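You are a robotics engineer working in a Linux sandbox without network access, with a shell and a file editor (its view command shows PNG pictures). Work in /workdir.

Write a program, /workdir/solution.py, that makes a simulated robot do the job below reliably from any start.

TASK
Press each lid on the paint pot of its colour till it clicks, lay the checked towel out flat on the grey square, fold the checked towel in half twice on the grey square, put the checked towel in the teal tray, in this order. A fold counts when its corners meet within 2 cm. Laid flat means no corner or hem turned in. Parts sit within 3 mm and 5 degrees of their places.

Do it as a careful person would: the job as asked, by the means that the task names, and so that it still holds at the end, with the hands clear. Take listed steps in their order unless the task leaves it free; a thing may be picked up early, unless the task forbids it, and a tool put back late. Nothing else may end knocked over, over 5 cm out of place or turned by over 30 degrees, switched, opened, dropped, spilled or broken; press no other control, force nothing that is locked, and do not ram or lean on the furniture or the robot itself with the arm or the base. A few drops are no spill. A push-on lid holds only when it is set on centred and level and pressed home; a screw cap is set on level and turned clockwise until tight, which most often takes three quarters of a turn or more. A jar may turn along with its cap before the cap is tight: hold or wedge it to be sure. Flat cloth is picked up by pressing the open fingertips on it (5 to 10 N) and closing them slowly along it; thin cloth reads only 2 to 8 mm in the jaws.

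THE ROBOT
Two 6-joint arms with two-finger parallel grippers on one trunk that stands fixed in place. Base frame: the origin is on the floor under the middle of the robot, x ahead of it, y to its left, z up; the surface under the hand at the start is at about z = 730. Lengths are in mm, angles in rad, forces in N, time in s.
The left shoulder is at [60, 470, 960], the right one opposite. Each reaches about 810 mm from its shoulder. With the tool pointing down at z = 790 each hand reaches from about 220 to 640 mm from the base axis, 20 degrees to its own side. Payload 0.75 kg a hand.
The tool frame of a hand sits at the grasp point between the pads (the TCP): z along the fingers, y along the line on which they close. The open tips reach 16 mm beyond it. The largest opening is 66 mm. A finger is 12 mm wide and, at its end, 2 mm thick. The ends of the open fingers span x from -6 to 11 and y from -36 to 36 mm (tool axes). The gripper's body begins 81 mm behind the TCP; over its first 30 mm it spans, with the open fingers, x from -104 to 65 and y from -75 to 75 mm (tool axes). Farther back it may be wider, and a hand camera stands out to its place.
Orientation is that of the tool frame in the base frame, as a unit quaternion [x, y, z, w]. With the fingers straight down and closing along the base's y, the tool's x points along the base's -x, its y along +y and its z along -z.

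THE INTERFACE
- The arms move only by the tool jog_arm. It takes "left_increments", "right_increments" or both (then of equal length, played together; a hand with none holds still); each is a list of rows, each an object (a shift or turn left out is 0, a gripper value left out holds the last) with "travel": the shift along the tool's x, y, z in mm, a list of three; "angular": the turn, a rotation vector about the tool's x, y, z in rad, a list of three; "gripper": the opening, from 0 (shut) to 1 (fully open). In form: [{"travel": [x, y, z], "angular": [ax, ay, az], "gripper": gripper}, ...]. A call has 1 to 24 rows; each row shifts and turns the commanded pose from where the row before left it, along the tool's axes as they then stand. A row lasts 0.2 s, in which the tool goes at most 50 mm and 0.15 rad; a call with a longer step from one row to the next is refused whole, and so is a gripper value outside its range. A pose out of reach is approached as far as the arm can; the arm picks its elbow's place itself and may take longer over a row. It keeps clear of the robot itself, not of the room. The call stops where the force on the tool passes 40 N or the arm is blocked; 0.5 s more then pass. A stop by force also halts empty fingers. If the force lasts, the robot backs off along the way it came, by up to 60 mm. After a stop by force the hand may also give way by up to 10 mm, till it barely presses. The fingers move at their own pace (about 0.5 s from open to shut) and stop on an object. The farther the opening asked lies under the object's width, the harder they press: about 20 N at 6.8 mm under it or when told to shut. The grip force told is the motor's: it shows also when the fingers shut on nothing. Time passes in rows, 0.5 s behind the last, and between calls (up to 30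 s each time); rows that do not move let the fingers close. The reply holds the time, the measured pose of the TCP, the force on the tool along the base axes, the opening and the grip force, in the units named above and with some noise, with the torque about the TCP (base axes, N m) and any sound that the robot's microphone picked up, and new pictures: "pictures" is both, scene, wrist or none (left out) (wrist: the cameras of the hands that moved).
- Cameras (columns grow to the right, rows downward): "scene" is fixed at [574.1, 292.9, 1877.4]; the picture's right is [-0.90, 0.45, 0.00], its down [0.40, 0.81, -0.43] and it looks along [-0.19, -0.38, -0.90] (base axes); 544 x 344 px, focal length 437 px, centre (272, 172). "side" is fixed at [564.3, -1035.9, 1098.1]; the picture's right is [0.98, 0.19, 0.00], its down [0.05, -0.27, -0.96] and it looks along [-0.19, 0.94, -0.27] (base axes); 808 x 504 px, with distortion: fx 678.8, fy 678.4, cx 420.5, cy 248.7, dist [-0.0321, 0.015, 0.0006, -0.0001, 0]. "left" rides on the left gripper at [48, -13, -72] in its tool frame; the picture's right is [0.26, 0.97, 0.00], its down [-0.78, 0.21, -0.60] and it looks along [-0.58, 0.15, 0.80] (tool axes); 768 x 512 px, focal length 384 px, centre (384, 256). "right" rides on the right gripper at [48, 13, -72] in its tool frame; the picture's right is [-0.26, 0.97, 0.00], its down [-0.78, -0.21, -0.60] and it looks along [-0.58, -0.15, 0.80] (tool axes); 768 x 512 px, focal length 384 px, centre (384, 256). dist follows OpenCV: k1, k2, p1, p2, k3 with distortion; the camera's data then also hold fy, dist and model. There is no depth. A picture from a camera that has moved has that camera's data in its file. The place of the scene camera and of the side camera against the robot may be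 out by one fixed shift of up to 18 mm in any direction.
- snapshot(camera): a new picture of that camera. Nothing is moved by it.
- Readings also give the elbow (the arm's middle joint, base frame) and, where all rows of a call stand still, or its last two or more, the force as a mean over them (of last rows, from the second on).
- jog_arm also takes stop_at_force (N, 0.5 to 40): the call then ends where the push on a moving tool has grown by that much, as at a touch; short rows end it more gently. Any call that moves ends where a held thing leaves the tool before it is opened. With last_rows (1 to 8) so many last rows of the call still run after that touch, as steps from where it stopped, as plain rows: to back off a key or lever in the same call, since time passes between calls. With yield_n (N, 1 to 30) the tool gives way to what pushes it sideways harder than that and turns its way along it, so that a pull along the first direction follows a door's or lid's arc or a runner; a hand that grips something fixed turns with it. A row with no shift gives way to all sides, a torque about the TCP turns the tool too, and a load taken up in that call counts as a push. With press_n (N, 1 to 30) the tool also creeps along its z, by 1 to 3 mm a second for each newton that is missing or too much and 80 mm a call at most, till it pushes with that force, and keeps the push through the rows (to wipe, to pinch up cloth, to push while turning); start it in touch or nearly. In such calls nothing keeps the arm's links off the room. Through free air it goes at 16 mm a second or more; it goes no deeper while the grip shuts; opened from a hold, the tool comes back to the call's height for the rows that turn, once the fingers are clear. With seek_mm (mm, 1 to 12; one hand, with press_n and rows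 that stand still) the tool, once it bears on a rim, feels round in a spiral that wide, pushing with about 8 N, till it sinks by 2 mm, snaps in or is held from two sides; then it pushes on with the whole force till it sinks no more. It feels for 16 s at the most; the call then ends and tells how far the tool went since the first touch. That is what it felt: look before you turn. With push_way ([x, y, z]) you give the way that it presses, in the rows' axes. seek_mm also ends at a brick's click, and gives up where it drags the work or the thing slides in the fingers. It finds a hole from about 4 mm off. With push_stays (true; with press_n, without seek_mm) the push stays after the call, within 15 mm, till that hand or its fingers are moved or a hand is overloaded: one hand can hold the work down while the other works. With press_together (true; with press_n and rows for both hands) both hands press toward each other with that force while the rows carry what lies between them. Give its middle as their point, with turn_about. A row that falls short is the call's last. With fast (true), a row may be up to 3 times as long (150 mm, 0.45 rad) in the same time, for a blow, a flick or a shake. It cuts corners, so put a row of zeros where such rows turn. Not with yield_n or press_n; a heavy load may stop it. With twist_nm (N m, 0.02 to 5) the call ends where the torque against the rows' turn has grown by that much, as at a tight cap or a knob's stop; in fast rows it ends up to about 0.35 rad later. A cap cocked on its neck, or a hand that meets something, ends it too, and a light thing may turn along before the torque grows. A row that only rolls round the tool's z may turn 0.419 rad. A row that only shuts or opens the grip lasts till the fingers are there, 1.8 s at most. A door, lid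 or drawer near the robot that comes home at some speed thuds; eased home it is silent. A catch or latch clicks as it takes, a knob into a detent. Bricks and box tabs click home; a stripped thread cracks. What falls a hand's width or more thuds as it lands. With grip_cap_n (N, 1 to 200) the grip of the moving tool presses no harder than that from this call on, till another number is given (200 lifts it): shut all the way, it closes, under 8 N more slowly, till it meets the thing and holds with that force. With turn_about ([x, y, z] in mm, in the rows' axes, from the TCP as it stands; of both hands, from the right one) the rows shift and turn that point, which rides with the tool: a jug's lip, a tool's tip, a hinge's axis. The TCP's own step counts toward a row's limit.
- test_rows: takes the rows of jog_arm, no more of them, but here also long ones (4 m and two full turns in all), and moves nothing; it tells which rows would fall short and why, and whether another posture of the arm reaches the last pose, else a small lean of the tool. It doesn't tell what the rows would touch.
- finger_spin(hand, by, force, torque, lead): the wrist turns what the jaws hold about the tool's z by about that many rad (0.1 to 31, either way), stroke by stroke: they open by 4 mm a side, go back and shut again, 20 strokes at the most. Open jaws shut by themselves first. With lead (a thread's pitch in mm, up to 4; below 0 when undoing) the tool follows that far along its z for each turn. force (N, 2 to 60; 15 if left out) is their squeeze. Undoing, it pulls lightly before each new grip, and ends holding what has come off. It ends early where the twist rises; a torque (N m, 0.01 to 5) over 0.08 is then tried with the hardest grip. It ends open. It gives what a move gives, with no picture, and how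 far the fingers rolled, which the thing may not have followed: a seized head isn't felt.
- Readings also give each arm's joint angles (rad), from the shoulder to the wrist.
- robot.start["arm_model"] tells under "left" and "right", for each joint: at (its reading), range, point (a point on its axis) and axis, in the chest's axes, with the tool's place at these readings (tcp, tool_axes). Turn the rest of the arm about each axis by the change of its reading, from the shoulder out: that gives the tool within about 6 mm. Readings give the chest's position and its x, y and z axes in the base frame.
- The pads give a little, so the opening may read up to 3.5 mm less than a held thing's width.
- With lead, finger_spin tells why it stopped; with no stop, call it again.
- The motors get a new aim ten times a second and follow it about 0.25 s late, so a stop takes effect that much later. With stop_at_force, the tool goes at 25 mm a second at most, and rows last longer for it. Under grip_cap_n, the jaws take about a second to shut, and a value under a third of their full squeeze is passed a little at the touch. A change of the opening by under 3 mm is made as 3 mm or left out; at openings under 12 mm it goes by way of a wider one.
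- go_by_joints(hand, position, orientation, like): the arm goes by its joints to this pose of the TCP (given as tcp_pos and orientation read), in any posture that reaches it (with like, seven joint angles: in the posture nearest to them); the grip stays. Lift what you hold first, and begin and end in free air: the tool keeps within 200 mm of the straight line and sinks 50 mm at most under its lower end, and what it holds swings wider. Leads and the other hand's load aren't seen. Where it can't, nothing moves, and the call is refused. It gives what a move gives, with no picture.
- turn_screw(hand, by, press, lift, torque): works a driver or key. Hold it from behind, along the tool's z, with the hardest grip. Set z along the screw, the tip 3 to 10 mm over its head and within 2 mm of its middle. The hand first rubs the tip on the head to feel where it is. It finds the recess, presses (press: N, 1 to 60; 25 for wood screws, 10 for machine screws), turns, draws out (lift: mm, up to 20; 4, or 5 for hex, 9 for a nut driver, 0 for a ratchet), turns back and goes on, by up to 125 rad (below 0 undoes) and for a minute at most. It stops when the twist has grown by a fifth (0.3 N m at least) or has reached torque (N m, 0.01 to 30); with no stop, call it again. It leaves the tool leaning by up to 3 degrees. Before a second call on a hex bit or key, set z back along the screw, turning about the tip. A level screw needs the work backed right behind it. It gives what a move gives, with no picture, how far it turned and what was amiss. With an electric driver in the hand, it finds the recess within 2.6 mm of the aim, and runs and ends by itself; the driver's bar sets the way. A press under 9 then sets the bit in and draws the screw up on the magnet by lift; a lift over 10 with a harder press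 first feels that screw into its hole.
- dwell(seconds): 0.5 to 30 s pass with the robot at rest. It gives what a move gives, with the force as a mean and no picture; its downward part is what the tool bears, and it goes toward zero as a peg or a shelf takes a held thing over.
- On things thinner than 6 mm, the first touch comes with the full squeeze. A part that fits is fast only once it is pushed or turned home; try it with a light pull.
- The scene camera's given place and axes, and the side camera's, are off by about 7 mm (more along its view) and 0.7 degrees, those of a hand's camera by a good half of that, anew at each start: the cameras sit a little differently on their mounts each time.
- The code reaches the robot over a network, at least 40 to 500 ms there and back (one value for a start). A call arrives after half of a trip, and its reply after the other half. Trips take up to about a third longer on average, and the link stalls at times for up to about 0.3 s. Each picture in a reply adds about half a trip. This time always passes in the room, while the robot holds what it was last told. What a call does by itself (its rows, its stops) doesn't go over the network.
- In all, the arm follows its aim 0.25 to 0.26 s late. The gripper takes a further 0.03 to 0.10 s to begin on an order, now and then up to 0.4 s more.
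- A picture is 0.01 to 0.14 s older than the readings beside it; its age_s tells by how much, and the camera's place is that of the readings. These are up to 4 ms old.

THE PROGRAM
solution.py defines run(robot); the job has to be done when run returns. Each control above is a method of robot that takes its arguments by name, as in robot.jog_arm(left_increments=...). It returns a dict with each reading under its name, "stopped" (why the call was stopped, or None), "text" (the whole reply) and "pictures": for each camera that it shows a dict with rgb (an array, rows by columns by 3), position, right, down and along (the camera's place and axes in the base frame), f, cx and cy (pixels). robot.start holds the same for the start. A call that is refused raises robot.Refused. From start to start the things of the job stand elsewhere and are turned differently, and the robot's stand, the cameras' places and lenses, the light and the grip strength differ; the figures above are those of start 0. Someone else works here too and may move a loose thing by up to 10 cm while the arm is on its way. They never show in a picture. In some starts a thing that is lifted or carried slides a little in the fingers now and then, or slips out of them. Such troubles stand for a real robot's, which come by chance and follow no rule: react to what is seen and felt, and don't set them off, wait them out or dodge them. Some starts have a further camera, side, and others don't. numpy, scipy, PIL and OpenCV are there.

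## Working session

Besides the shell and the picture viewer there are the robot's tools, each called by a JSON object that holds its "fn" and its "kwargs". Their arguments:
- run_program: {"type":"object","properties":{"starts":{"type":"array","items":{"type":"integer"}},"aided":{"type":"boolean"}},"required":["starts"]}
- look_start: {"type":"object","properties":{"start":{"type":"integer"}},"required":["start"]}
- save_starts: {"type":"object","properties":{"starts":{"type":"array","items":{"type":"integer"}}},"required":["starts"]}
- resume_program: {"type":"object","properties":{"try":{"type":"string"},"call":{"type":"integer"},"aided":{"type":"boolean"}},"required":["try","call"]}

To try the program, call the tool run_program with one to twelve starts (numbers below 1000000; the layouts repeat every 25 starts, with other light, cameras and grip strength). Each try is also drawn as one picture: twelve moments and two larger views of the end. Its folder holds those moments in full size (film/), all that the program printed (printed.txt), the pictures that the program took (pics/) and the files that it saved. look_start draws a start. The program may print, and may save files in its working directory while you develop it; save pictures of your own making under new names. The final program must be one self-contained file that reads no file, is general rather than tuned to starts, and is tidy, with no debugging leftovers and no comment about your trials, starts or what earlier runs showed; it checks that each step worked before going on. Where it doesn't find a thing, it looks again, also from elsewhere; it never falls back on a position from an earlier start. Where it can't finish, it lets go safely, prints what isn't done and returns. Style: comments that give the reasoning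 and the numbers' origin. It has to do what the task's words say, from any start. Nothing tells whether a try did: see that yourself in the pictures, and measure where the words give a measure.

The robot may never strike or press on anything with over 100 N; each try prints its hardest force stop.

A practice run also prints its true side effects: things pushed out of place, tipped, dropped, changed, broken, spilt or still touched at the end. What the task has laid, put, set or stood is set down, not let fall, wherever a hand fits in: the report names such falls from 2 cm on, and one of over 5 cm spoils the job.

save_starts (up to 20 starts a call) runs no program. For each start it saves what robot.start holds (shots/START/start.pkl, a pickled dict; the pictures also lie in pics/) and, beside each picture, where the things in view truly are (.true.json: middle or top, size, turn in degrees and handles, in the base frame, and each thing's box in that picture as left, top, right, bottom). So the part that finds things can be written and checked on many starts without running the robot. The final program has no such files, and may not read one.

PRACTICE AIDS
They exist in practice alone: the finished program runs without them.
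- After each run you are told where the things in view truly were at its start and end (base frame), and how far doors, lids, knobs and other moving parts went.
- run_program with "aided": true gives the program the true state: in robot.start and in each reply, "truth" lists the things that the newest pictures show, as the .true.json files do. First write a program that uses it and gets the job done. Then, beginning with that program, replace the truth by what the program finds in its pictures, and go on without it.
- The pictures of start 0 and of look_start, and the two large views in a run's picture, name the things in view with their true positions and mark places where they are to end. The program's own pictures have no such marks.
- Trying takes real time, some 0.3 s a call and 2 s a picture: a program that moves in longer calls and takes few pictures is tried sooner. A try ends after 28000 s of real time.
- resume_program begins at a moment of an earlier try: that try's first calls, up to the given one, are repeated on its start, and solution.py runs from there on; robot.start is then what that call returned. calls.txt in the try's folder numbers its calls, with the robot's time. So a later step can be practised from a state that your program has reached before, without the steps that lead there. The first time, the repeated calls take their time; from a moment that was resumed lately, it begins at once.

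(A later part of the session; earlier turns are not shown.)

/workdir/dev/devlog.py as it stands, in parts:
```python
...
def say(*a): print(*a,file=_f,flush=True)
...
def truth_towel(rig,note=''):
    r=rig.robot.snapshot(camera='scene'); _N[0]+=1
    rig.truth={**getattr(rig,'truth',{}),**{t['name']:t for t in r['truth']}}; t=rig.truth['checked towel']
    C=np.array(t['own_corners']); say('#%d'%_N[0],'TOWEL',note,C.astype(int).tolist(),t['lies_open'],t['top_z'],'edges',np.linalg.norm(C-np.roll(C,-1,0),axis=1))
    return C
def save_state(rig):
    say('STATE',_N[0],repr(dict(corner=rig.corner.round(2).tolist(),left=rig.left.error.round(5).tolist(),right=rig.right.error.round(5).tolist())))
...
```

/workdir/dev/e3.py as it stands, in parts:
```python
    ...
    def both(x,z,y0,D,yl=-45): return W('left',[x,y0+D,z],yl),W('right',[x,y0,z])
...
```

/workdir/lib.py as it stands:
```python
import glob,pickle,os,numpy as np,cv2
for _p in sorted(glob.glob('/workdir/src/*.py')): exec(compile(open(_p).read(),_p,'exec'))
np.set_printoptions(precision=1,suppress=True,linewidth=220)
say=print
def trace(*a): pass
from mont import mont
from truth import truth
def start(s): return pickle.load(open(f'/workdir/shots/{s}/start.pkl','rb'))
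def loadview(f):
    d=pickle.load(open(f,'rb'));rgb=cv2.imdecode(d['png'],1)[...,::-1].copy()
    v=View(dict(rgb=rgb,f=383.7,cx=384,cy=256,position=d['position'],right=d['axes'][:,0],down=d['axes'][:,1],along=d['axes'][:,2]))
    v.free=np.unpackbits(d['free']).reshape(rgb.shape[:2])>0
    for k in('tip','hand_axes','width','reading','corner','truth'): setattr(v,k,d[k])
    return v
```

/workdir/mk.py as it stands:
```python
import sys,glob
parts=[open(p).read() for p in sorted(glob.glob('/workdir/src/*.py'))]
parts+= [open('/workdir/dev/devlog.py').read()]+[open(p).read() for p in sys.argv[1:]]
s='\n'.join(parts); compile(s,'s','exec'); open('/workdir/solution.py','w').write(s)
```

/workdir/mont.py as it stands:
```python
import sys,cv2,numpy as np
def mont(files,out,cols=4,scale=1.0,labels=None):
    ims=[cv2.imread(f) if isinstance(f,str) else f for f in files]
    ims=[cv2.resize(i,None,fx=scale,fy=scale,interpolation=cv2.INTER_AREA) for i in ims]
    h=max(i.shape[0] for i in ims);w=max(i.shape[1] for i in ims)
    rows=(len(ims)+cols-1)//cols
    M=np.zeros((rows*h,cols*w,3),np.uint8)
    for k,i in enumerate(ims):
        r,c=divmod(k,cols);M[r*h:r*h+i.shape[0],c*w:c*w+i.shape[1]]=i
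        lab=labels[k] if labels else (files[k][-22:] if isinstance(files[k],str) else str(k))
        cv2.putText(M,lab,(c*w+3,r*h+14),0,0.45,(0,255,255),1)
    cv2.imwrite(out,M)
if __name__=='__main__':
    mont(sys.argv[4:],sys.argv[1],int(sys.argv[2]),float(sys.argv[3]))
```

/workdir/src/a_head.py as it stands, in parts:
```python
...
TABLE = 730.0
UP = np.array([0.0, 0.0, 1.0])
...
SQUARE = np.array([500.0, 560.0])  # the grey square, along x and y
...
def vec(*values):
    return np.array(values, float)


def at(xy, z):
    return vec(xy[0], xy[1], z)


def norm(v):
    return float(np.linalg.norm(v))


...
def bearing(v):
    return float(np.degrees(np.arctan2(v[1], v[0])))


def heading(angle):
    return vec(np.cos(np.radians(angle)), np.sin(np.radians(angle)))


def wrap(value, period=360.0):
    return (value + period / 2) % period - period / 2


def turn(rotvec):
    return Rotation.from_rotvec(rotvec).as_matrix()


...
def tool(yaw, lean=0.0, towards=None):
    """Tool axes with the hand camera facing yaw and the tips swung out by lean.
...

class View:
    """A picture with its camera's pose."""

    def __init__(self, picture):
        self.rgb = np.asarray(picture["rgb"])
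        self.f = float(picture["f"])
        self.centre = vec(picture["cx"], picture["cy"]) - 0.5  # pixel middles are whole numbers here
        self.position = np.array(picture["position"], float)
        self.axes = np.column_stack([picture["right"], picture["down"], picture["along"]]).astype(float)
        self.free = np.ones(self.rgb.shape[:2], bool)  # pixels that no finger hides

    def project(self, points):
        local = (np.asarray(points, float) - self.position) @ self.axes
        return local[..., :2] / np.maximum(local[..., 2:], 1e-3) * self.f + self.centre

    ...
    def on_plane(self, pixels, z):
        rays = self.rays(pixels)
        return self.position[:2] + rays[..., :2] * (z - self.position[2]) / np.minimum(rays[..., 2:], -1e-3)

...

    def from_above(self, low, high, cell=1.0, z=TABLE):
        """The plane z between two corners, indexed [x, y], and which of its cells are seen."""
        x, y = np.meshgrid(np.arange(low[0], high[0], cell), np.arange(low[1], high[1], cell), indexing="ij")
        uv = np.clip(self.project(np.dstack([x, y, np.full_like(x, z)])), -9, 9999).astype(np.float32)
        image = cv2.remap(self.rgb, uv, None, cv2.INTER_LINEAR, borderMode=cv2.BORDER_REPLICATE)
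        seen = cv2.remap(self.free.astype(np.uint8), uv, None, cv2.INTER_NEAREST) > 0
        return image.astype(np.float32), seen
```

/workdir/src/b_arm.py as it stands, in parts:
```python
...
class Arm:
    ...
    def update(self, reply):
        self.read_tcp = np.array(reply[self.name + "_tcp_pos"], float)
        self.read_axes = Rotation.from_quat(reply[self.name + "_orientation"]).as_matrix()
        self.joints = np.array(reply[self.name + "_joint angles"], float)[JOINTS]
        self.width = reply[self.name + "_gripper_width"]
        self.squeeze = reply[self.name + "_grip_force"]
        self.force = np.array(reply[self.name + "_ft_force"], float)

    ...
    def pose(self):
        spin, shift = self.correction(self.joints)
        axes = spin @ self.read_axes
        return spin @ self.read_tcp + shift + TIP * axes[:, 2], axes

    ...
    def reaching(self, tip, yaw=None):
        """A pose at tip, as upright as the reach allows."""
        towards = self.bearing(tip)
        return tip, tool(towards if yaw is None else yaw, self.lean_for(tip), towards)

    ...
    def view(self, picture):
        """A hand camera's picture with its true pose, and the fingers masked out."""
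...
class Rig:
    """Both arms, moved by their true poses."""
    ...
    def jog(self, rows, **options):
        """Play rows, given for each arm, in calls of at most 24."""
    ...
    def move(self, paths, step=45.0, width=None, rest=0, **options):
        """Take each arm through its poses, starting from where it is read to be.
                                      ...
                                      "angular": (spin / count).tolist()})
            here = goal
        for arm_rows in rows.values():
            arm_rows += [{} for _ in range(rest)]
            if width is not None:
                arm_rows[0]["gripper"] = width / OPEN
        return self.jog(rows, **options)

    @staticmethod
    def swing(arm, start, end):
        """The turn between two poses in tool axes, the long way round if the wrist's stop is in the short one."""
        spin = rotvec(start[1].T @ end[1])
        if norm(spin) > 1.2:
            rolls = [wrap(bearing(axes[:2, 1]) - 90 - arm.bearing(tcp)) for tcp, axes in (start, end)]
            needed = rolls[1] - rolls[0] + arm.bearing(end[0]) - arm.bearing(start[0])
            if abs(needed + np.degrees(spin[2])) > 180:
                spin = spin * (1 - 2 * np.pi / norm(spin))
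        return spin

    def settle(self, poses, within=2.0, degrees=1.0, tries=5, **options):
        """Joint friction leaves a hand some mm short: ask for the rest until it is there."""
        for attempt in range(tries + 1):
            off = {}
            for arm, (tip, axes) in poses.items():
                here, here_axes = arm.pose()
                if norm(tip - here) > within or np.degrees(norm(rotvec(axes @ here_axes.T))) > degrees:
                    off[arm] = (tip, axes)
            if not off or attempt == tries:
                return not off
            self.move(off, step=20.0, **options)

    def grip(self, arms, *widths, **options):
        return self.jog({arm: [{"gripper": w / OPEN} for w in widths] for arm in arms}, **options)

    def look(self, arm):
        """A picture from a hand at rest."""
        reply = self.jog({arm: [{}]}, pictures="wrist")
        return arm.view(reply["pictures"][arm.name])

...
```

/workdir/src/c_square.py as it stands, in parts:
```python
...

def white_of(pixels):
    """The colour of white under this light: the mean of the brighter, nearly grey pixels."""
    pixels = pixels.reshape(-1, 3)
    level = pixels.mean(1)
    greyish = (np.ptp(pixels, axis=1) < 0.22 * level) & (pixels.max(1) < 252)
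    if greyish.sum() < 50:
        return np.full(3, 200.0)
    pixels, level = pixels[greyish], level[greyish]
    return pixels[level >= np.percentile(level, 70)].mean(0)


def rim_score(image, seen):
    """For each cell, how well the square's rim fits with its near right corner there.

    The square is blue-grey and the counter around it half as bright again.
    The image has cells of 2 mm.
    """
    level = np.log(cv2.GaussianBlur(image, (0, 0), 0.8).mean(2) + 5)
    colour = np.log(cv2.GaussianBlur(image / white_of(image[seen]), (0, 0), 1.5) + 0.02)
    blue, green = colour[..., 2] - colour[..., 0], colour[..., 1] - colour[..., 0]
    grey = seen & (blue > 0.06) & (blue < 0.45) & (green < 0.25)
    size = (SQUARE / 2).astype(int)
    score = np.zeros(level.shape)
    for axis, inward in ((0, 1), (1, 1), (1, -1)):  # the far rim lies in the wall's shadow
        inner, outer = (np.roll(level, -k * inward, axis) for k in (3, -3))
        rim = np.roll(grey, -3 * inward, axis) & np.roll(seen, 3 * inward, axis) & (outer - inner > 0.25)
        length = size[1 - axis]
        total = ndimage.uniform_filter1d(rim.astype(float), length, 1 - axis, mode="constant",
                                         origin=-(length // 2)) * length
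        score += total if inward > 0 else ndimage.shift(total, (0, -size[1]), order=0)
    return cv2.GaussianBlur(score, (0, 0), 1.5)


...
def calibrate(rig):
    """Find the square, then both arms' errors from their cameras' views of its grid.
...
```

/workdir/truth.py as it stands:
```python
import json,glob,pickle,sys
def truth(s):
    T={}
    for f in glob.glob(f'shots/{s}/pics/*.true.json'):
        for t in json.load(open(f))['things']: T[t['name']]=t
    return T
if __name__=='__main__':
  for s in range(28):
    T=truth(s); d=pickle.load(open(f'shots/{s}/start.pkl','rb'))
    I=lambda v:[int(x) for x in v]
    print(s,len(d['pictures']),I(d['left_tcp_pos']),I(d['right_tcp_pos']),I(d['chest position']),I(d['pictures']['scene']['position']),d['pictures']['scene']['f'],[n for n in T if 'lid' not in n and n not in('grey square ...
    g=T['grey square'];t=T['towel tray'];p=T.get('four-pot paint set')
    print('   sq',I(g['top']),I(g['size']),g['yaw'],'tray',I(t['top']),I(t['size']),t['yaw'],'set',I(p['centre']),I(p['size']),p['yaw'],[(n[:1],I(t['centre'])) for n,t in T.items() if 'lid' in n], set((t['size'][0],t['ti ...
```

View /workdir/tmp/a.png

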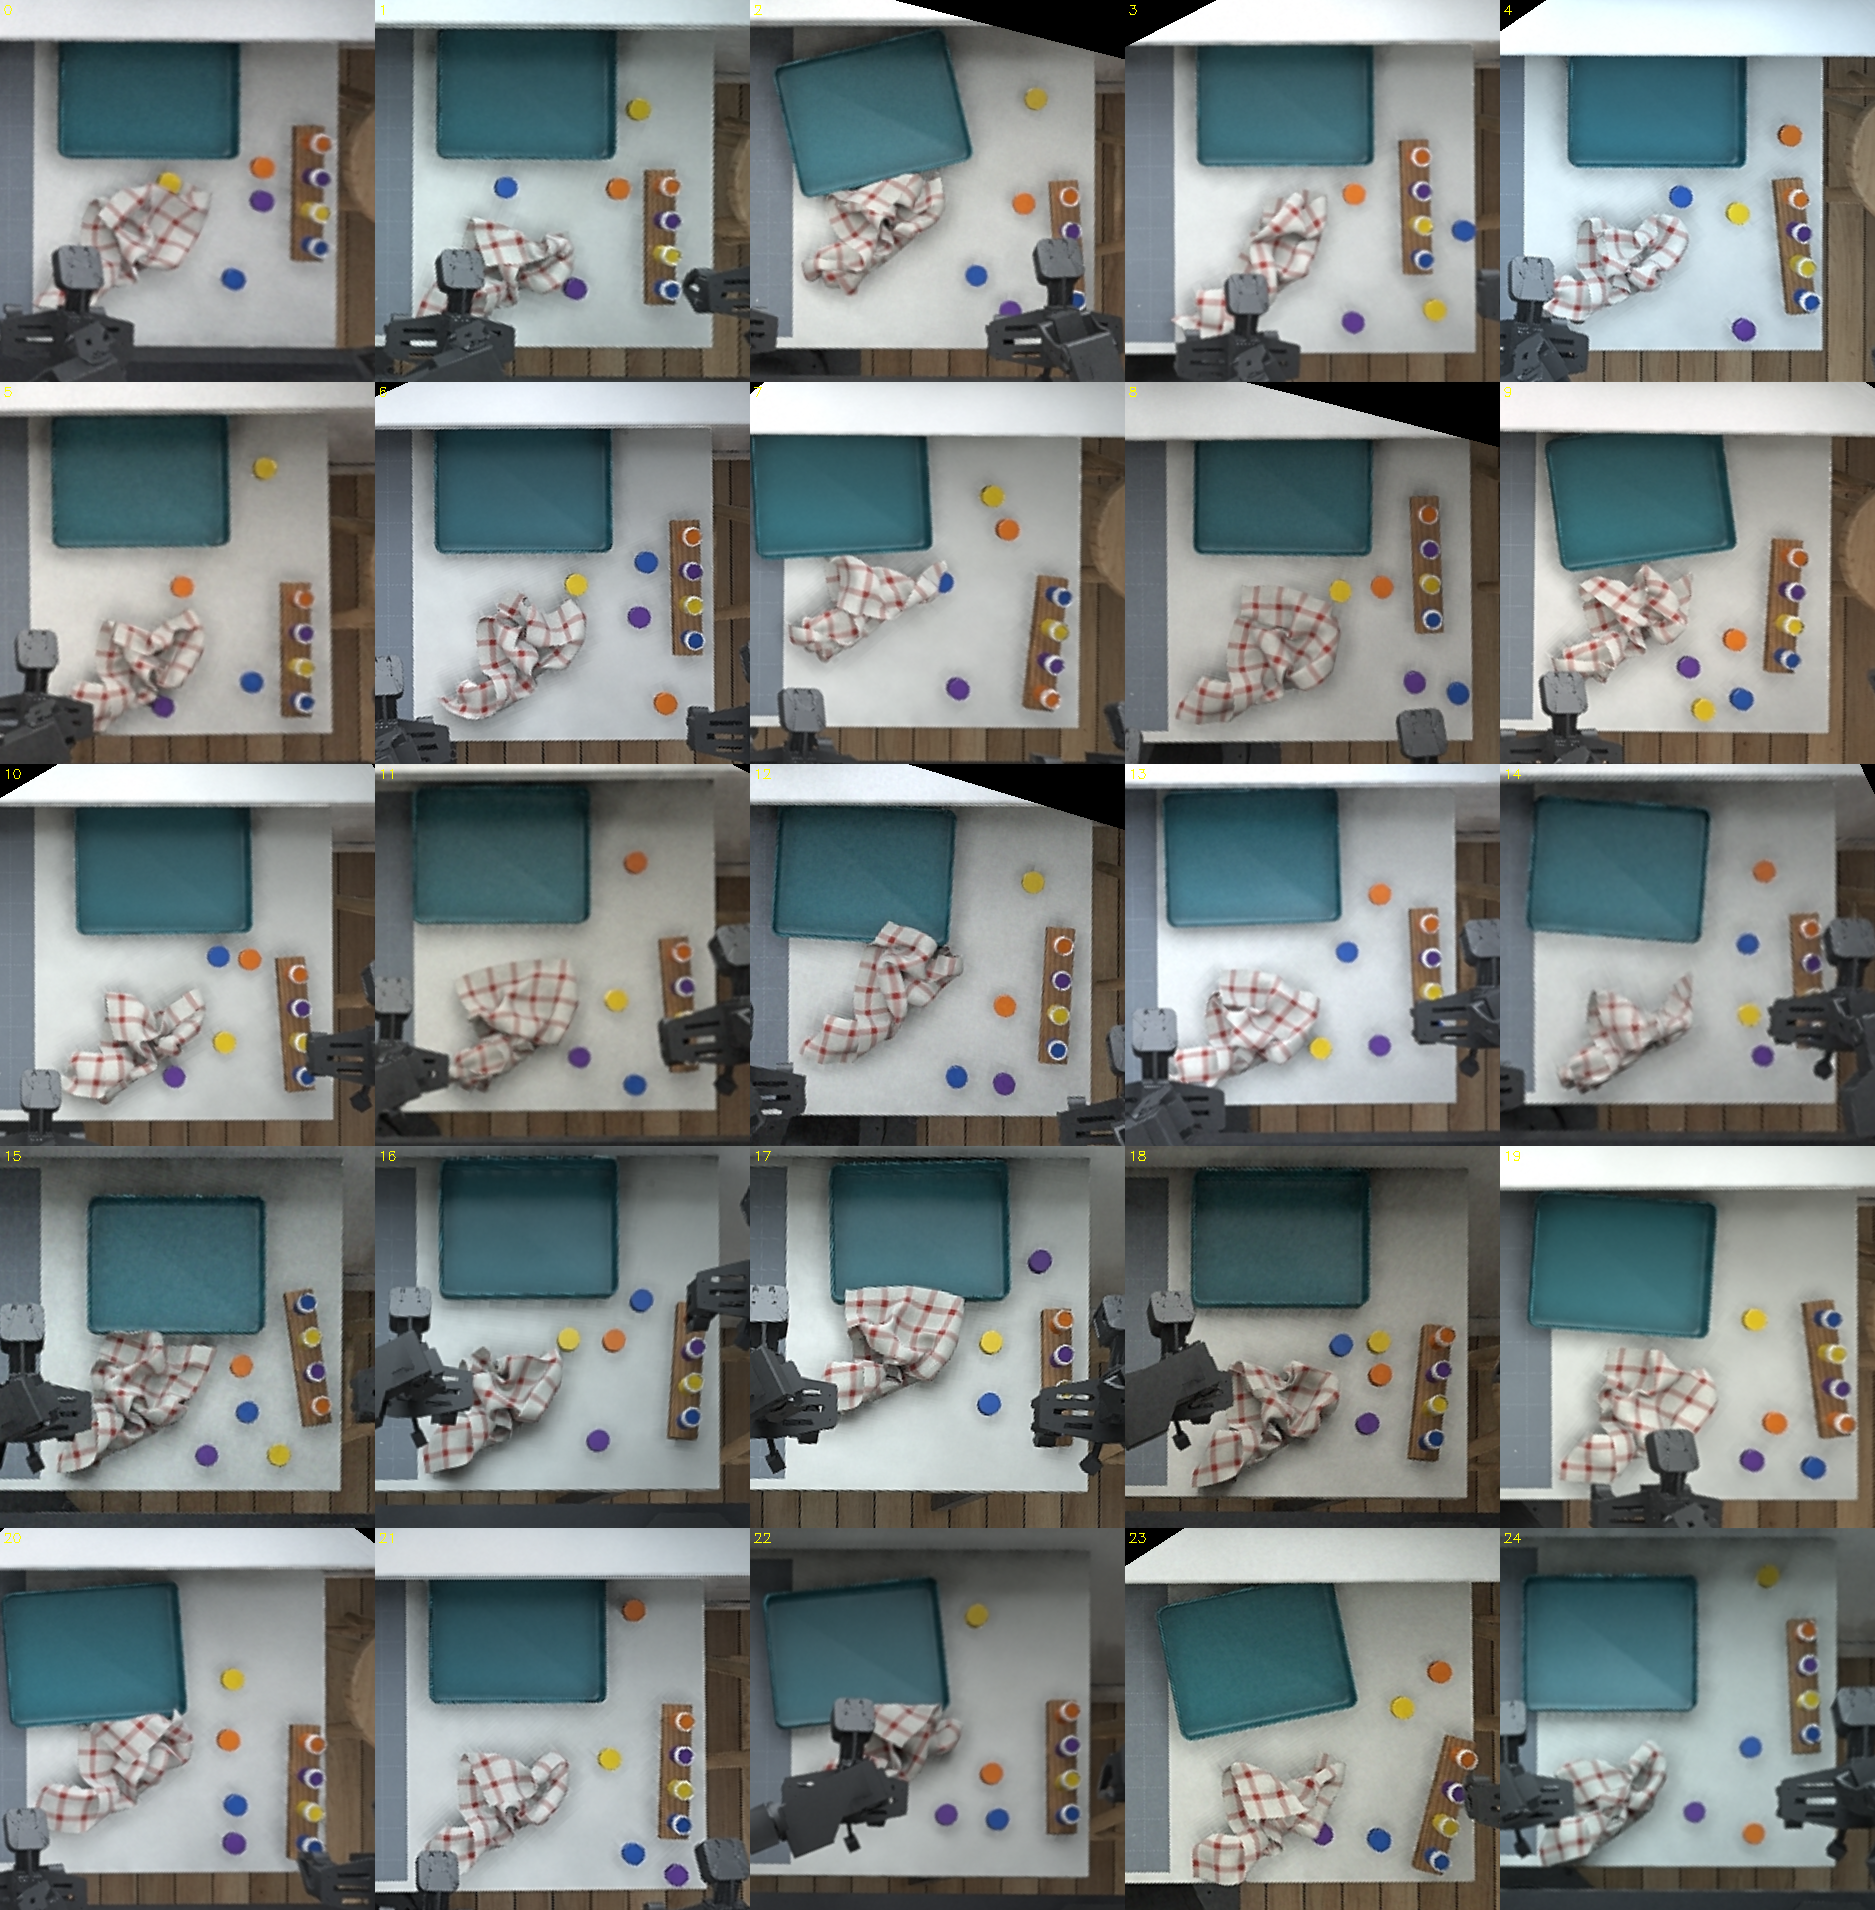

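```bash
cd /workdir; cat > src/d_lidsee.py <<'E'
# ---------------------------------------------------------------- seeing lids and pots

LID_RADIUS, LID_HEIGHT = 17.0, 11.0
RIM_RADIUS, RIM_Z, POT_PITCH = 13.5, 771.0, 54.0  # the middle of a pot's white rim; the pots' spacing
# Hue, and the least chroma as a share of white, in the order in which the pots stand.
# Glare pales a lid but keeps both. Wood has the orange's hue with a chroma of 0.3.
PAINTS = {"blue": (221, 0.17), "yellow": (49, 0.22), "purple": (265, 0.13), "orange": (23, 0.38)}


def circle(count):
    angles = np.linspace(0, 360, count, endpoint=False)
    return np.column_stack([*heading(angles), 0 * angles])


def hue_chroma(rgb, white):
    hsv = cv2.cvtColor(np.atleast_3d(rgb / white).astype(np.float32), cv2.COLOR_RGB2HSV)
    return hsv[..., 0], hsv[..., 1] * hsv[..., 2]


def paint_strength(view, colour):
    """Each pixel's chroma where it has this paint's hue; 1 is the least that a lid has."""
    hue, chroma = hue_chroma(cv2.GaussianBlur(view.rgb.astype(np.float32), (0, 0), 0.8), view.white)
    own_hue, least = PAINTS[colour]
    return chroma / least * np.clip((17 - abs(wrap(hue - own_hue))) / 6, 0, 1)


def fit_lid(view, colour, top, up=UP, loose=np.eye(3)[:2]):
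    """Refine a lid's top centre on its outline, moving it along the loose directions only.

    Also gives the share of the outline that was found.
    """
    strength = np.minimum(paint_strength(view, colour), 3.0)
    outward = circle(72) @ turn(np.cross(UP, up)).T
    for reach in (7.0, 4.0, 2.0, 2.0):
        rim = top + LID_RADIUS * outward
        # Where the side faces the camera, the outline is the lid's lower edge.
        rim -= LID_HEIGHT * np.outer(np.sum(outward * (view.position - rim), 1) > 0, up)
        steps = np.arange(-reach - 1.5, reach + 1.51, 0.25)
        probes = rim[:, None] + steps[:, None] * outward[:, None]
        profile, free = view.sample(strength, probes), view.sample(view.free, probes) > 0.99
        drop = (profile[:, :-12] - profile[:, 12:] + profile[:, 4:-8] - profile[:, 8:-4]) / 2
        drop *= free[:, :-12] & free[:, 12:]
        best = drop.argmax(1)
        found = (drop.max(1) > 0.5) & (best > 0) & (best < drop.shape[1] - 1)
        if found.sum() < 10:
            return top, 0.0
        rays = (rim - view.position)[found]
        # How far the outline moves outward for a shift of the lid.
        gain = outward[found] - np.outer(np.sum(outward[found] * rays, 1) / (rays @ up), up)
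        gain, offset = gain @ loose.T, steps[best[found] + 6]
        shift = least_squares(lambda x: np.r_[gain @ x - offset, 0.1 * x], np.zeros(len(loose)),
                              loss="cauchy", f_scale=reach / 5).x
        top = top + shift @ loose
    return top, np.sum(abs(gain @ shift - offset) < 1.0) / len(outward)


def find_lid(view, colour, area, pots):
    """The lid of this colour on the counter, between the area's two corners; or None."""
    z = TABLE + LID_HEIGHT
    cells = view.cells(*area, 2.0, z)
    mask = (view.sample(paint_strength(view, colour), cells) > 1) & (view.sample(view.free, cells) > 0.99)
    labels, count = ndimage.label(mask)
    best, best_share = None, 0.3  # the towel may hide more than half of a lid
    for k in 1 + np.flatnonzero(np.bincount(labels.ravel(), minlength=count + 1)[1:] > 60):
        top = cells[labels == k].mean(0)
        rays = view.project(top)
        if pots and min(norm(view.on_plane(rays, pot_z) - pot[:2])
                        for pot in pots.values() for pot_z in (750, 760, 770)) < 18:
            continue
        top, share = fit_lid(view, colour, top)
        if share > best_share:
            best, best_share = top, share
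    return best


def rim_likeness(view, centres):
    """How much of a pot's white rim, brighter than the paint within, shows around each centre."""
    pale = np.log((view.rgb / view.white).min(2).astype(np.float32) + 0.1)
    total = 0.0
    for way in circle(24):
        inner, rim, outer = (view.sample(pale, centres + (RIM_RADIUS + d) * way) for d in (-2.3, 0, 2.3))
        free = view.sample(view.free, centres + RIM_RADIUS * way) > 0.99
        total = total + free * (np.clip(rim - inner, -0.1, 0.3) + np.clip(rim - outer, -0.1, 0.12))
    return total / (24 * 0.42)


def fit_pot(view, guess, reach):
    """The rim's centre within reach of a guess, or None."""
    for span, cell in ((reach, 0.75), (1.0, 0.1)):
        centres = view.cells(guess[:2] - span, guess[:2] + span, cell, RIM_Z)
        score = cv2.GaussianBlur(rim_likeness(view, centres), (0, 0), 0.25 / cell)
        guess = centres[np.unravel_index(score.argmax(), score.shape)]
    return guess if score.max() > 0.45 else None


def find_pots(view, area):
    """The four pots' rim centres by colour, if at least two open ones show; else None."""
    centres = view.cells(*area, 1.0, RIM_Z)
    score = rim_likeness(view, centres)
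    peaks = centres[(score == ndimage.maximum_filter(score, 25)) & (score > 0.45)]
    names, seen = list(PAINTS), {}
    for peak in peaks:
        paint = np.array([view.sample(view.rgb[..., k], peak + 6 * circle(12)).mean() for k in range(3)])
        hue, chroma = (value.item() for value in hue_chroma(paint.reshape(1, 1, 3), view.white))
        for rank, (own_hue, _) in enumerate(PAINTS.values()):
            if abs(wrap(hue - own_hue)) < 14 and chroma > 0.08:
                seen[rank] = peak
    if len(seen) < 2:
        return None
    step, first = np.polyfit(list(seen), np.array(list(seen.values())), 1)
    if abs(norm(step) - POT_PITCH) > 3:
        return None
    return {name: first + rank * step for rank, name in enumerate(names)}

E
python3 - <<'E'
import re
p='/workdir/src/a_head.py';s=open(p).read()
old=s[s.index('    def from_above'):]
new='''    @staticmethod
    def cells(low, high, cell, z):
        """Points of the plane z between two corners, indexed [x, y]."""
        x, y = np.meshgrid(np.arange(low[0], high[0], cell), np.arange(low[1], high[1], cell), indexing="ij")
        return np.dstack([x, y, np.full_like(x, z)])

    def sample(self, image, points):
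        """An image of this view's size at the pixels of points; 0 outside."""
        uv = np.clip(self.project(points), -9, 9999).astype(np.float32)
        return cv2.remap(np.asarray(image, np.float32), uv if uv.ndim == 3 else uv[None], None, cv2.INTER_LINEAR)

    def from_above(self, low, high, cell=1.0, z=TABLE):
        """The plane z between two corners, and which of its cells are seen."""
        points = self.cells(low, high, cell, z)
        return self.sample(self.rgb, points), self.sample(self.free, points) > 0.99

'''
open(p,'w').write(s.replace(old,new))
E
cat > tmp/t9.py <<'E'
from lib import *
import time
for s in (0,3,7,23):
    T=truth(s);c=np.array(T['grey square']['top'][:2])-SQUARE/2
    for f in sorted(glob.glob(f'runs/008_start{s}/v*_right.pkl'))[-4:]:
        v=loadview(f);off=at(v.corner-c,0);area=(v.corner+(-25,-490),v.corner+(515,0))
        im,seen=v.from_above(*area,3);v.white=white_of(im[seen])
        t=time.time();pots=find_pots(v,area);t1=time.time()-t
        out=[]
        for col in PAINTS:
            l=find_lid(v,col,area,pots)
            out.append(None if l is None else ((l-off-T[col+' paint lid']['centre'])[:2].round(1).tolist(),round(fit_lid(v,col,l)[1],2).item()))
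        print(s,'pots',pots and ((np.mean(list(pots.values()),0)-off-T['four-pot paint set']['centre'])[:2],[ (lambda q: None if q is None else (q-p)[:2].round(1).tolist())(fit_pot(v,p,5)) for p in pots.values()]),out,'%.1f %.1f'%(t1,time.time()-t))
E
python3 -c "exec(open('tmp/t9.py').read())"
```

```text
0 pots (array([-3., -3.]), [[0.2, 0.4], [0.3, -0.0], None, None]) [None, ([-3.1, -3.2], 0.6), ([-2.7, -3.1], 0.58), ([-3.3, -2.9], 0.56)] 0.7 0.9
0 pots (array([-4.2, -3.5]), [[-0.0, 0.1], [0.1, 0.1], [0.1, 0.1], [0.2, 0.1]]) [None, None, ([-3.9, -4.0], 0.72), ([-4.8, -3.4], 0.65)] 0.7 0.9
0 pots (array([ 3.5, 34.5]), [None, None, [0.1, -0.3], [0.2, 0.5]]) [([-2.3, -3.1], 0.96), ([-4.0, -3.2], 0.42), None, ([-4.0, -2.1], 0.75)] 0.7 1.0
0 pots None [None, ([-3.0, -2.6], 0.56), None, ([-2.6, -1.3], 0.72)] 0.7 0.8
3 pots (array([-2.,  0.]), [[0.1, -0.2], [-0.0, -0.3], [-0.3, -0.2], [0.3, -0.0]]) [([-3.1, 0.5], 0.54), ([-1.8, -0.0], 0.38), None, ([-2.7, -0.9], 0.6)] 0.7 0.9
3 pots (array([-3. , -0.5]), [None, [0.5, -0.7], [0.1, 0.2], [-0.1, 0.2]]) [([-3.5, 0.0], 0.71), None, None, None] 0.7 0.9
3 pots (array([-2.3,  0.2]), [[-0.4, -0.6], [0.1, -0.1], [-0.1, 0.1], [-0.2, 0.2]]) [([-3.7, -0.4], 0.5), ([-2.6, -0.2], 0.99), None, None] 0.7 0.9
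3 pots (array([-2.,  0.]), [[0.1, 0.3], [-0.3, 0.2], [-0.4, -0.2], None]) [([-2.9, 0.0], 0.39), None, None, ([-3.3, -1.3], 0.72)] 0.7 0.9
7 pots (array([2.1, 1. ]), [None, [0.4, 0.4], [0.1, 0.2], [0.1, 0.2]]) [([5.4, 0.1], 0.46), ([1.0, 0.9], 0.54), ([1.1, 0.9], 0.4), ([1.0, 0.7], 0.51)] 0.7 0.9
7 pots (array([1.6, 1. ]), [[0.1, 0.4], [0.1, 0.5], [0.1, 0.4], None]) [([2.6, 1.5], 0.61), ([0.7, 0.8], 0.75), None, ([0.7, 0.5], 0.74)] 0.7 0.9
7 pots None [([1.6, 0.7], 0.61), None, ([1.4, 0.9], 0.79), ([1.0, 0.5], 0.78)] 0.7 0.8
7 pots None [([1.4, 0.8], 0.6), None, None, ([1.4, 0.3], 0.69)] 0.7 0.8
23 pots (array([-1. ,  0.7]), [[-0.0, -0.2], [0.1, -0.1], [0.2, 0.2], [0.4, 0.3]]) [([-0.3, 0.3], 0.76), ([-0.2, 0.6], 0.94), ([-0.5, 0.3], 0.39), ([-1.6, 1.1], 0.51)] 0.7 0.9
23 pots (array([-0.,  1.]), [None, None, [-0.4, -0.7], [-0.8, -0.3]]) [None, ([-0.3, 0.6], 0.54), None, None] 0.7 0.9
23 pots (array([0., 1.]), [[-0.3, 0.2], [-0.1, 0.3], [-0.0, 0.1], [-0.1, 0.5]]) [None, ([-0.2, 0.7], 0.83), None, None] 0.7 0.9
23 pots (array([-0.7,  0.5]), [[0.7, -0.1], [0.1, -0.3], [-0.6, 0.3], [-0.1, -0.0]]) [None, ([-0.5, 0.6], 0.94), None, None] 0.7 0.9
```

```bash
cd /workdir; python3 - <<'E'
p='/workdir/src/d_lidsee.py';s=open(p).read()
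s=s[:s.index('def fit_lid')]+'''def fit_lid(view, colour, top, up=UP, loose=np.eye(3)[:2]):
    """Refine a lid's top centre on its outline, moving it along the loose directions only.

    Also gives the share of the outline that was found.
    """
    strength = np.sqrt(paint_strength(view, colour) + 0.5)  # the root lets a dim side count like a bright top
    outward = circle(72) @ turn(np.cross(UP, up)).T
    for reach in (7.0, 4.0, 2.0, 1.5):
        rim = top + LID_RADIUS * outward
        # Where the side faces the camera, the outline is the lid's lower edge.
        rim -= LID_HEIGHT * np.outer(np.sum(outward * (view.position - rim), 1) > 0, up)
        steps = np.arange(-reach - 1, reach + 1.01, 0.125)
        probes = rim[:, None] + steps[:, None] * outward[:, None]
        profile, free = view.sample(strength, probes), view.sample(view.free, probes) > 0.99
        drop = (profile[:, :-16] - profile[:, 16:] + profile[:, 4:-12] - profile[:, 12:-4]) / 2
        drop *= free[:, :-16] & free[:, 16:]
        best = drop.argmax(1)
        found = (drop.max(1) > 0.15) & (best > 0) & (best < drop.shape[1] - 1)
        if found.sum() < 10:
            return top, 0.0
        rays = (rim - view.position)[found]
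        # How far the outline moves outward for a shift of the lid.
        gain = outward[found] - np.outer(np.sum(outward[found] * rays, 1) / (rays @ up), up)
        gain, offset = gain @ loose.T, steps[best[found] + 8]
        shift = least_squares(lambda x: np.r_[gain @ x - offset, 0.1 * x], np.zeros(len(loose)),
                              loss="cauchy", f_scale=reach / 3).x
        top = top + shift @ loose
    return top, np.sum(abs(gain @ shift - offset) < 1.2) / len(outward)


def find_lid(view, colour, area, pot):
    """The top centre of the lid of this colour on the counter, between the area's corners; or None."""
    cells = view.cells(*area, 2.0, TABLE + LID_HEIGHT)
    mask = (view.sample(paint_strength(view, colour), cells) > 1) & (view.sample(view.free, cells) > 0.99)
    labels, count = ndimage.label(mask)
    best, best_share = None, 0.3  # the towel may hide more than half of a lid
    for k in 1 + np.flatnonzero(np.bincount(labels.ravel(), minlength=count + 1)[1:] > 60):
        top = cells[labels == k].mean(0)
        if pot is not None and min(norm(view.on_plane(view.project(top), z) - pot[:2]) for z in (750, 760, 770)) < 18:
            continue
        top, share = fit_lid(view, colour, top)
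        if share > best_share:
            best, best_share = top, share
    return best


def rim_likeness(view, centres):
    """How much of a white rim, brighter than what lies inside and outside it, shows around each centre."""
    pale = np.log((view.rgb / view.white).min(2) + 0.1).astype(np.float32)
    free = view.free.astype(np.float32)
    inside, outside = 0.0, 0.0
    for way in circle(24):
        inner, rim, outer = (view.sample(pale, centres + (RIM_RADIUS + d) * way) for d in (-2.3, 0, 2.3))
        seen = (view.sample(free, centres + RIM_RADIUS * way) > 0.99) / 24
        inside = inside + seen * np.clip((rim - inner) / 0.4, -0.5, 1)
        outside = outside + seen * np.clip((rim - outer) / 0.15, -0.5, 1)
    return np.sqrt(np.maximum(inside, 0) * np.maximum(outside, 0))


def find_pots(view, area):
    """The rim centres of the open pots between the area's corners, by the colour of their paint."""
    centres = view.cells(*area, 1.0, RIM_Z)
    score = rim_likeness(view, centres)
    pots = {}
    for peak in centres[(score == ndimage.maximum_filter(score, 25)) & (score > 0.55)]:
        paint = view.sample(view.rgb, peak + 6 * circle(12)).mean(1, keepdims=True)
        hue, chroma = (value.item() for value in hue_chroma(paint, view.white))
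        near = view.cells(peak - 1.5, peak + 1.5, 0.1, RIM_Z)
        fine = ndimage.gaussian_filter(rim_likeness(view, near), 3)
        for colour, (own_hue, least) in PAINTS.items():
            if abs(wrap(hue - own_hue)) < 14 and chroma > least / 2:
                pots[colour] = near[np.unravel_index(fine.argmax(), fine.shape)]
    return pots

'''
open(p,'w').write(s)
E
cat > tmp/t9.py <<'E'
from lib import *
import time
for s in (0,3,7,23):
    T=truth(s);c=np.array(T['grey square']['top'][:2])-SQUARE/2
    for f in sorted(glob.glob(f'runs/008_start{s}/v*_right.pkl'))[-4:]:
        v=loadview(f);off=at(v.corner-c,0);area=(v.corner+(-25,-490),v.corner+(515,0))
        im,seen=v.from_above(*area,3);v.white=white_of(im[seen])
        t=time.time();pots=find_pots(v,area);t1=time.time()-t
        out=[]
        for col in PAINTS:
            l=find_lid(v,col,area,pots.get(col))
            out.append(None if l is None else ((l-off-T[col+' paint lid']['centre'])[:2].round(1).tolist(),round(fit_lid(v,col,l)[1],2).item()))
        print(s,{k[0]:(p[:2].round(1).tolist(),round(rim_likeness(v,p[None,None]).item(),2)) for k,p in sorted(pots.items())},'\n      ',out,'%.1f %.1f'%(t1,time.time()-t))
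E
python3 -c "exec(open('tmp/t9.py').read())"
```

```text
0 {'b': ([323.3, -514.3], 0.93), 'y': ([377.4, -514.7], 0.96)} 
       [None, ([-2.6, -3.3], 0.64), ([-2.0, -3.5], 0.85), ([-2.8, -3.4], 0.85)] 0.8 1.0
0 {'b': ([322.3, -514.5], 0.98), 'o': ([483.6, -515.6], 0.87), 'p': ([429.8, -515.3], 0.95), 'y': ([376.1, -514.9], 0.95)} 
       [None, None, ([-3.7, -4.3], 1.0), ([-4.4, -3.9], 0.88)] 0.8 1.0
0 {'o': ([484.3, -514.2], 0.98), 'p': ([430.6, -514.0], 0.97)} 
       [([-2.5, -3.3], 1.0), ([-4.1, -3.3], 0.43), None, ([-4.0, -2.7], 0.97)] 0.8 0.9
0 {} 
       [None, ([-2.8, -2.9], 0.78), None, ([-2.4, -1.4], 0.96)] 0.7 0.8
3 {'b': ([357.3, -369.1], 1.0), 'o': ([519.3, -364.7], 0.88), 'p': ([464.9, -366.3], 1.0), 'y': ([411.2, -367.8], 1.0)} 
       [([-2.5, -0.3], 0.88), ([-1.6, -0.0], 0.38), None, ([-2.2, -0.8], 1.0)] 0.8 1.0
3 {'o': ([518.2, -365.2], 0.65), 'p': ([464.3, -366.6], 0.99), 'y': ([410.7, -368.4], 0.67)} 
       [([-3.4, -0.4], 0.92), None, None, None] 0.8 0.9
3 {'b': ([357.0, -369.1], 0.98), 'o': ([518.3, -364.5], 1.0), 'p': ([464.7, -366.0], 1.0), 'y': ([411.1, -367.3], 0.99)} 
       [([-3.3, -0.2], 0.57), ([-2.5, 0.0], 1.0), None, None] 0.8 1.0
3 {'b': ([357.2, -369.6], 1.0), 'y': ([410.8, -367.7], 0.99)} 
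       [None, None, None, ([-3.1, -0.8], 1.0)] 0.9 1.0
7 {'o': ([277.3, -496.0], 0.95), 'p': ([330.9, -502.0], 0.95), 'y': ([384.6, -507.8], 0.88)} 
       [([2.8, 0.6], 0.67), ([2.2, 0.4], 0.99), ([1.7, 0.6], 0.42), ([1.8, 0.3], 0.67)] 0.8 1.0
7 {'b': ([437.3, -513.7], 0.83), 'p': ([330.4, -501.9], 0.97), 'y': ([383.9, -507.7], 0.97)} 
       [([2.1, 1.2], 0.71), ([1.2, 0.7], 1.0), None, ([1.1, 0.4], 1.0)] 0.8 1.0
7 {'b': ([437.8, -513.5], 0.88)} 
       [([1.4, 0.5], 0.61), ([1.6, 0.6], 0.42), ([1.0, 0.7], 1.0), ([1.5, 0.1], 1.0)] 0.7 0.9
7 {} 
       [([1.3, 0.6], 0.74), None, None, ([1.1, 0.2], 0.76)] 0.7 0.9
23 {'b': ([310.6, -343.9], 1.0), 'o': ([466.8, -386.2], 0.96), 'p': ([414.8, -372.0], 1.0), 'y': ([362.7, -357.9], 1.0)} 
       [([-0.0, 0.7], 1.0), ([-0.5, 0.6], 1.0), ([-0.2, 0.6], 0.54), ([-0.7, 0.9], 0.79)] 0.9 1.1
23 {'o': ([466.8, -386.2], 1.0), 'p': ([415.2, -372.4], 0.92)} 
       [None, ([-0.8, 0.7], 0.56), None, None] 0.8 0.9
23 {'b': ([311.3, -343.6], 0.98), 'o': ([467.5, -385.4], 0.99), 'p': ([415.6, -371.7], 0.99), 'y': ([363.5, -357.6], 0.98)} 
       [None, ([-0.2, 0.7], 0.85), None, None] 0.8 0.9
23 {'o': ([467.1, -386.7], 0.72), 'p': ([414.5, -372.3], 1.0), 'y': ([362.7, -358.5], 1.0)} 
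       [None, ([-0.6, 0.6], 1.0), None, None] 0.9 1.0
```

```bash
cd /workdir; python3 - <<'E'
p='/workdir/src/c_square.py';s=open(p).read()
w=s[s.index('def white_of'):s.index('def rim_score')]
open(p,'w').write(s.replace(w,''))
p='/workdir/src/a_head.py';s=open(p).read()
s=s.replace('class View:',w+'class View:').replace('''  # pixels that no finger hides
''','''  # pixels that no finger hides
        self.white = white_of(self.rgb[::4, ::4].astype(np.float32))
''')
open(p,'w').write(s)
E
cat > dev/e7.py <<'E'
def run(robot):
    rig=Rig(robot)
    calibrate(rig); save_state(rig)
    a=rig.right; c=rig.corner
    area=(c+(-25,-490),c+(515,0))
    pots={};lids={}
    for xy,yaw in (((150,-200),-70),((350,-330),-10),((100,-330),0)):
        rig.move({a:a.reaching(at(c+xy,980),yaw)},width=0)
        v=rig.look(a); pots.update(find_pots(v,area))
        for col in PAINTS:
            l=find_lid(v,col,area,pots.get(col))
            if l is not None: lids[col]=l
        say(pots,lids)
    for k,col in enumerate(PAINTS):
        if col not in lids or col not in pots: continue
        l=lids[col]; yaw=a.bearing(l)
        rig.move({a:[(at(l,860),tool(yaw)),(at(l,785),tool(yaw))]},width=52)
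        v=rig.look(a); l,sh=fit_lid(v,col,l); say('lid',col,l,sh)
        rig.move({a:(at(l,748),tool(yaw))},step=20)
        rig.settle({a:(at(l,748),tool(yaw))},within=1.5,degrees=1)
        rig.move({a:(at(l,734),tool(yaw))},step=7)
        rig.settle({a:(at(l,734),tool(yaw))},within=1.5,degrees=1.5,tries=2)
        rig.grip([a],0)
        tip,R=a.pose(); held=R.T@(l-tip); say('held guess',held)
        rig.move({a:(at(l,810),tool(yaw))},step=25)
        v=rig.look(a); tip,R=a.pose()
        top,sh=fit_lid(v,col,tip+R@held,-R[:,2],R.T[:2]); say('held xy',R.T@(top-tip),sh)
        top3,sh=fit_lid(v,col,top,-R[:,2],R.T); say('held xyz',R.T@(top3-tip),sh)
        held=R.T@(top-tip)
        p=pots[col]; yaw=a.bearing(p); R=tool(yaw)
        rig.move({a:[(at(p,820),R),(at(p,805),R)]})
        v=rig.look(a); q=find_pots(v,(p[:2]-30,p[:2]+30)); say('pot',p,q); p=q.get(col,p)
        tip,R1=a.pose(); top,sh=fit_lid(v,col,tip+R1@held,-R1[:,2],R1.T[:2]); say('held xy',R1.T@(top-tip),sh)
        goal=p+UP*(LID_HEIGHT+5)-R@held+vec([0,2,3.5,0][k],0,0)
        say('GOAL',goal)
        rig.move({a:(goal,R)},step=10)
        rig.settle({a:(goal,R)},within=0.7,degrees=0.7,tries=6)
        rig.look(a)
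        r=rig.move({a:(a.tip-UP*25,a.pose()[1])},step=3,stop_at_force=6); say(r['text'][:300])
        rig.look(a)
        if k<2: r=rig.jog({a:[{}]*12},press_n=22)
        elif k==2: r=rig.jog({a:[{}]*5},press_n=22,seek_mm=5)
        say(r['text']); rig.look(a)
        rig.grip([a],50)
        rig.move({a:(at(p,815),R)},step=20); v=rig.look(a)
        say('on pot',[(lambda t:(t[0]-p,t[1]))(fit_lid(v,col,p+UP*3,UP,L)) for L in (np.eye(3)[:2],np.eye(3))])
        rig.grip([a],10)
        rig.move({a:(at(p,790),R)},step=20); rig.settle({a:(at(p,790),R)})
        r=rig.move({a:(at(p,760),R)},step=4,stop_at_force=6)
        r=rig.jog({a:[{}]*12},press_n=25); say(r['text'])
        rig.move({a:(at(p,860),R)},step=20,width=50); rig.look(a)
    truth_towel(rig)
E
python3 mk.py dev/e7.py
```

```text
(no output)
```

{"fn": "run_program", "kwargs": {"starts": [3,9], "aided": true}}

```text
start 3: the program ran to its end; ended at 153 s after 102 calls; force stops 3, the hardest at 48 N; side effects: none; picture: runs/009_start3/film.png
truly, at the start (base frame, mm): four-pot paint set middle [448.0, -371.0, 750.0], turned -88.0 degrees; blue paint lid middle [410.0, -449.0, 735.0], turned -44.0 degrees; yellow paint lid middle [282.0, -402.0, 735.0], turned 35.0 degrees; purple paint lid middle [263.0, -271.0, 735.0], turned -177.0 degrees; orange paint lid middle [469.0, -273.0, 735.0], turned -80.0 degrees; checked towel middle [346.0, -118.0, 747.0], its own corners [[270.0, 24.0, 749.0], [266.0, -66.0, 731.0], [480.0, -183.0, 731.0], [465.0, -134.0, 733.0]], 24% lying open; grey square top [480.0, 295.0, 730.0], turned -90.0 degrees; towel tray top [622.0, -160.0, 734.0], turned -90.0 degrees; teal tray middle [622.0, -160.0, 742.0], turned -90.0 degrees
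truly, at the end (base frame, mm): four-pot paint set middle [607.0, -368.0, 750.0], turned -73.0 degrees; blue paint lid middle [393.0, -334.0, 735.0], turned -156.0 degrees; yellow paint lid middle [282.0, -402.0, 735.0], turned 35.0 degrees; purple paint lid middle [263.0, -271.0, 735.0], turned -177.0 degrees; orange paint lid middle [470.0, -272.0, 735.0], turned -80.0 degrees; checked towel middle [346.0, -118.0, 747.0], its own corners [[270.0, 24.0, 749.0], [266.0, -66.0, 731.0], [480.0, -183.0, 731.0], [465.0, -134.0, 733.0]], 24% lying open; grey square top [480.0, 295.0, 730.0], turned -90.0 degrees; towel tray top [623.0, -159.0, 734.0], turned -90.0 degrees; teal tray middle [623.0, -159.0, 742.0], turned -90.0 degrees; yellow t-shirt middle [447.0, 699.0, 782.0], its own corners (two of the hem, then the upper outer ends) [[544.0, 730.0, 779.0], [541.0, 666.0, 785.0], [475.0, 644.0, 780.0], [468.0, 755.0, 780.0]], the middle of its top edge [546.0, 700.0, 777.0], 27% lying open; folded yellow t-shirt middle [465.0, 693.0, 760.0], turned -89.0 degrees; folded yellow t-shirt middle [460.0, 697.0, 740.0], turned -91.0 degrees

start 9: the program ran to its end; ended at 143 s after 95 calls; force stops 2, the hardest at 40 N; side effects: none; picture: runs/009_start9/film.png
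truly, at the start (base frame, mm): four-pot paint set middle [422.0, -487.0, 750.0], turned -93.0 degrees; blue paint lid middle [269.0, -422.0, 735.0], turned 26.0 degrees; yellow paint lid middle [251.0, -360.0, 735.0], turned 175.0 degrees; purple paint lid middle [320.0, -336.0, 735.0], turned 146.0 degrees; orange paint lid middle [365.0, -410.0, 735.0], turned -167.0 degrees; checked towel middle [384.0, -223.0, 750.0], its own corners [[333.0, -113.0, 731.0], [300.0, -173.0, 731.0], [474.0, -338.0, 737.0], [407.0, -223.0, 787.0]], 23% lying open; grey square top [480.0, 195.0, 730.0], turned -90.0 degrees; towel tray top [600.0, -249.0, 734.0], turned -82.0 degrees; teal tray middle [600.0, -249.0, 742.0], turned -82.0 degrees
truly, at the end (base frame, mm): four-pot paint set middle [379.0, -481.0, 750.0], turned -97.0 degrees; blue paint lid middle [346.0, -543.0, 735.0], turned 108.0 degrees; yellow paint lid middle [406.0, -484.0, 768.0], turned 130.0 degrees; purple paint lid middle [320.0, -336.0, 735.0], turned 146.0 degrees; orange paint lid middle [365.0, -410.0, 735.0], turned -167.0 degrees; checked towel middle [384.0, -223.0, 750.0], its own corners [[333.0, -113.0, 731.0], [300.0, -173.0, 731.0], [474.0, -338.0, 737.0], [407.0, -223.0, 787.0]], 23% lying open; grey square top [480.0, 195.0, 730.0], turned -90.0 degrees; towel tray top [600.0, -249.0, 734.0], turned -82.0 degrees; teal tray middle [600.0, -249.0, 742.0], turned -82.0 degrees; yellow t-shirt middle [447.0, 599.0, 782.0], its own corners (two of the hem, then the upper outer ends) [[544.0, 630.0, 779.0], [541.0, 566.0, 785.0], [475.0, 544.0, 780.0], [468.0, 655.0, 780.0]], the middle of its top edge [546.0, 600.0, 777.0], 27% lying open; folded yellow t-shirt middle [465.0, 593.0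, 760.0], turned -89.0 degrees; folded yellow t-shirt middle [460.0, 597.0, 740.0], turned -91.0 degrees
```

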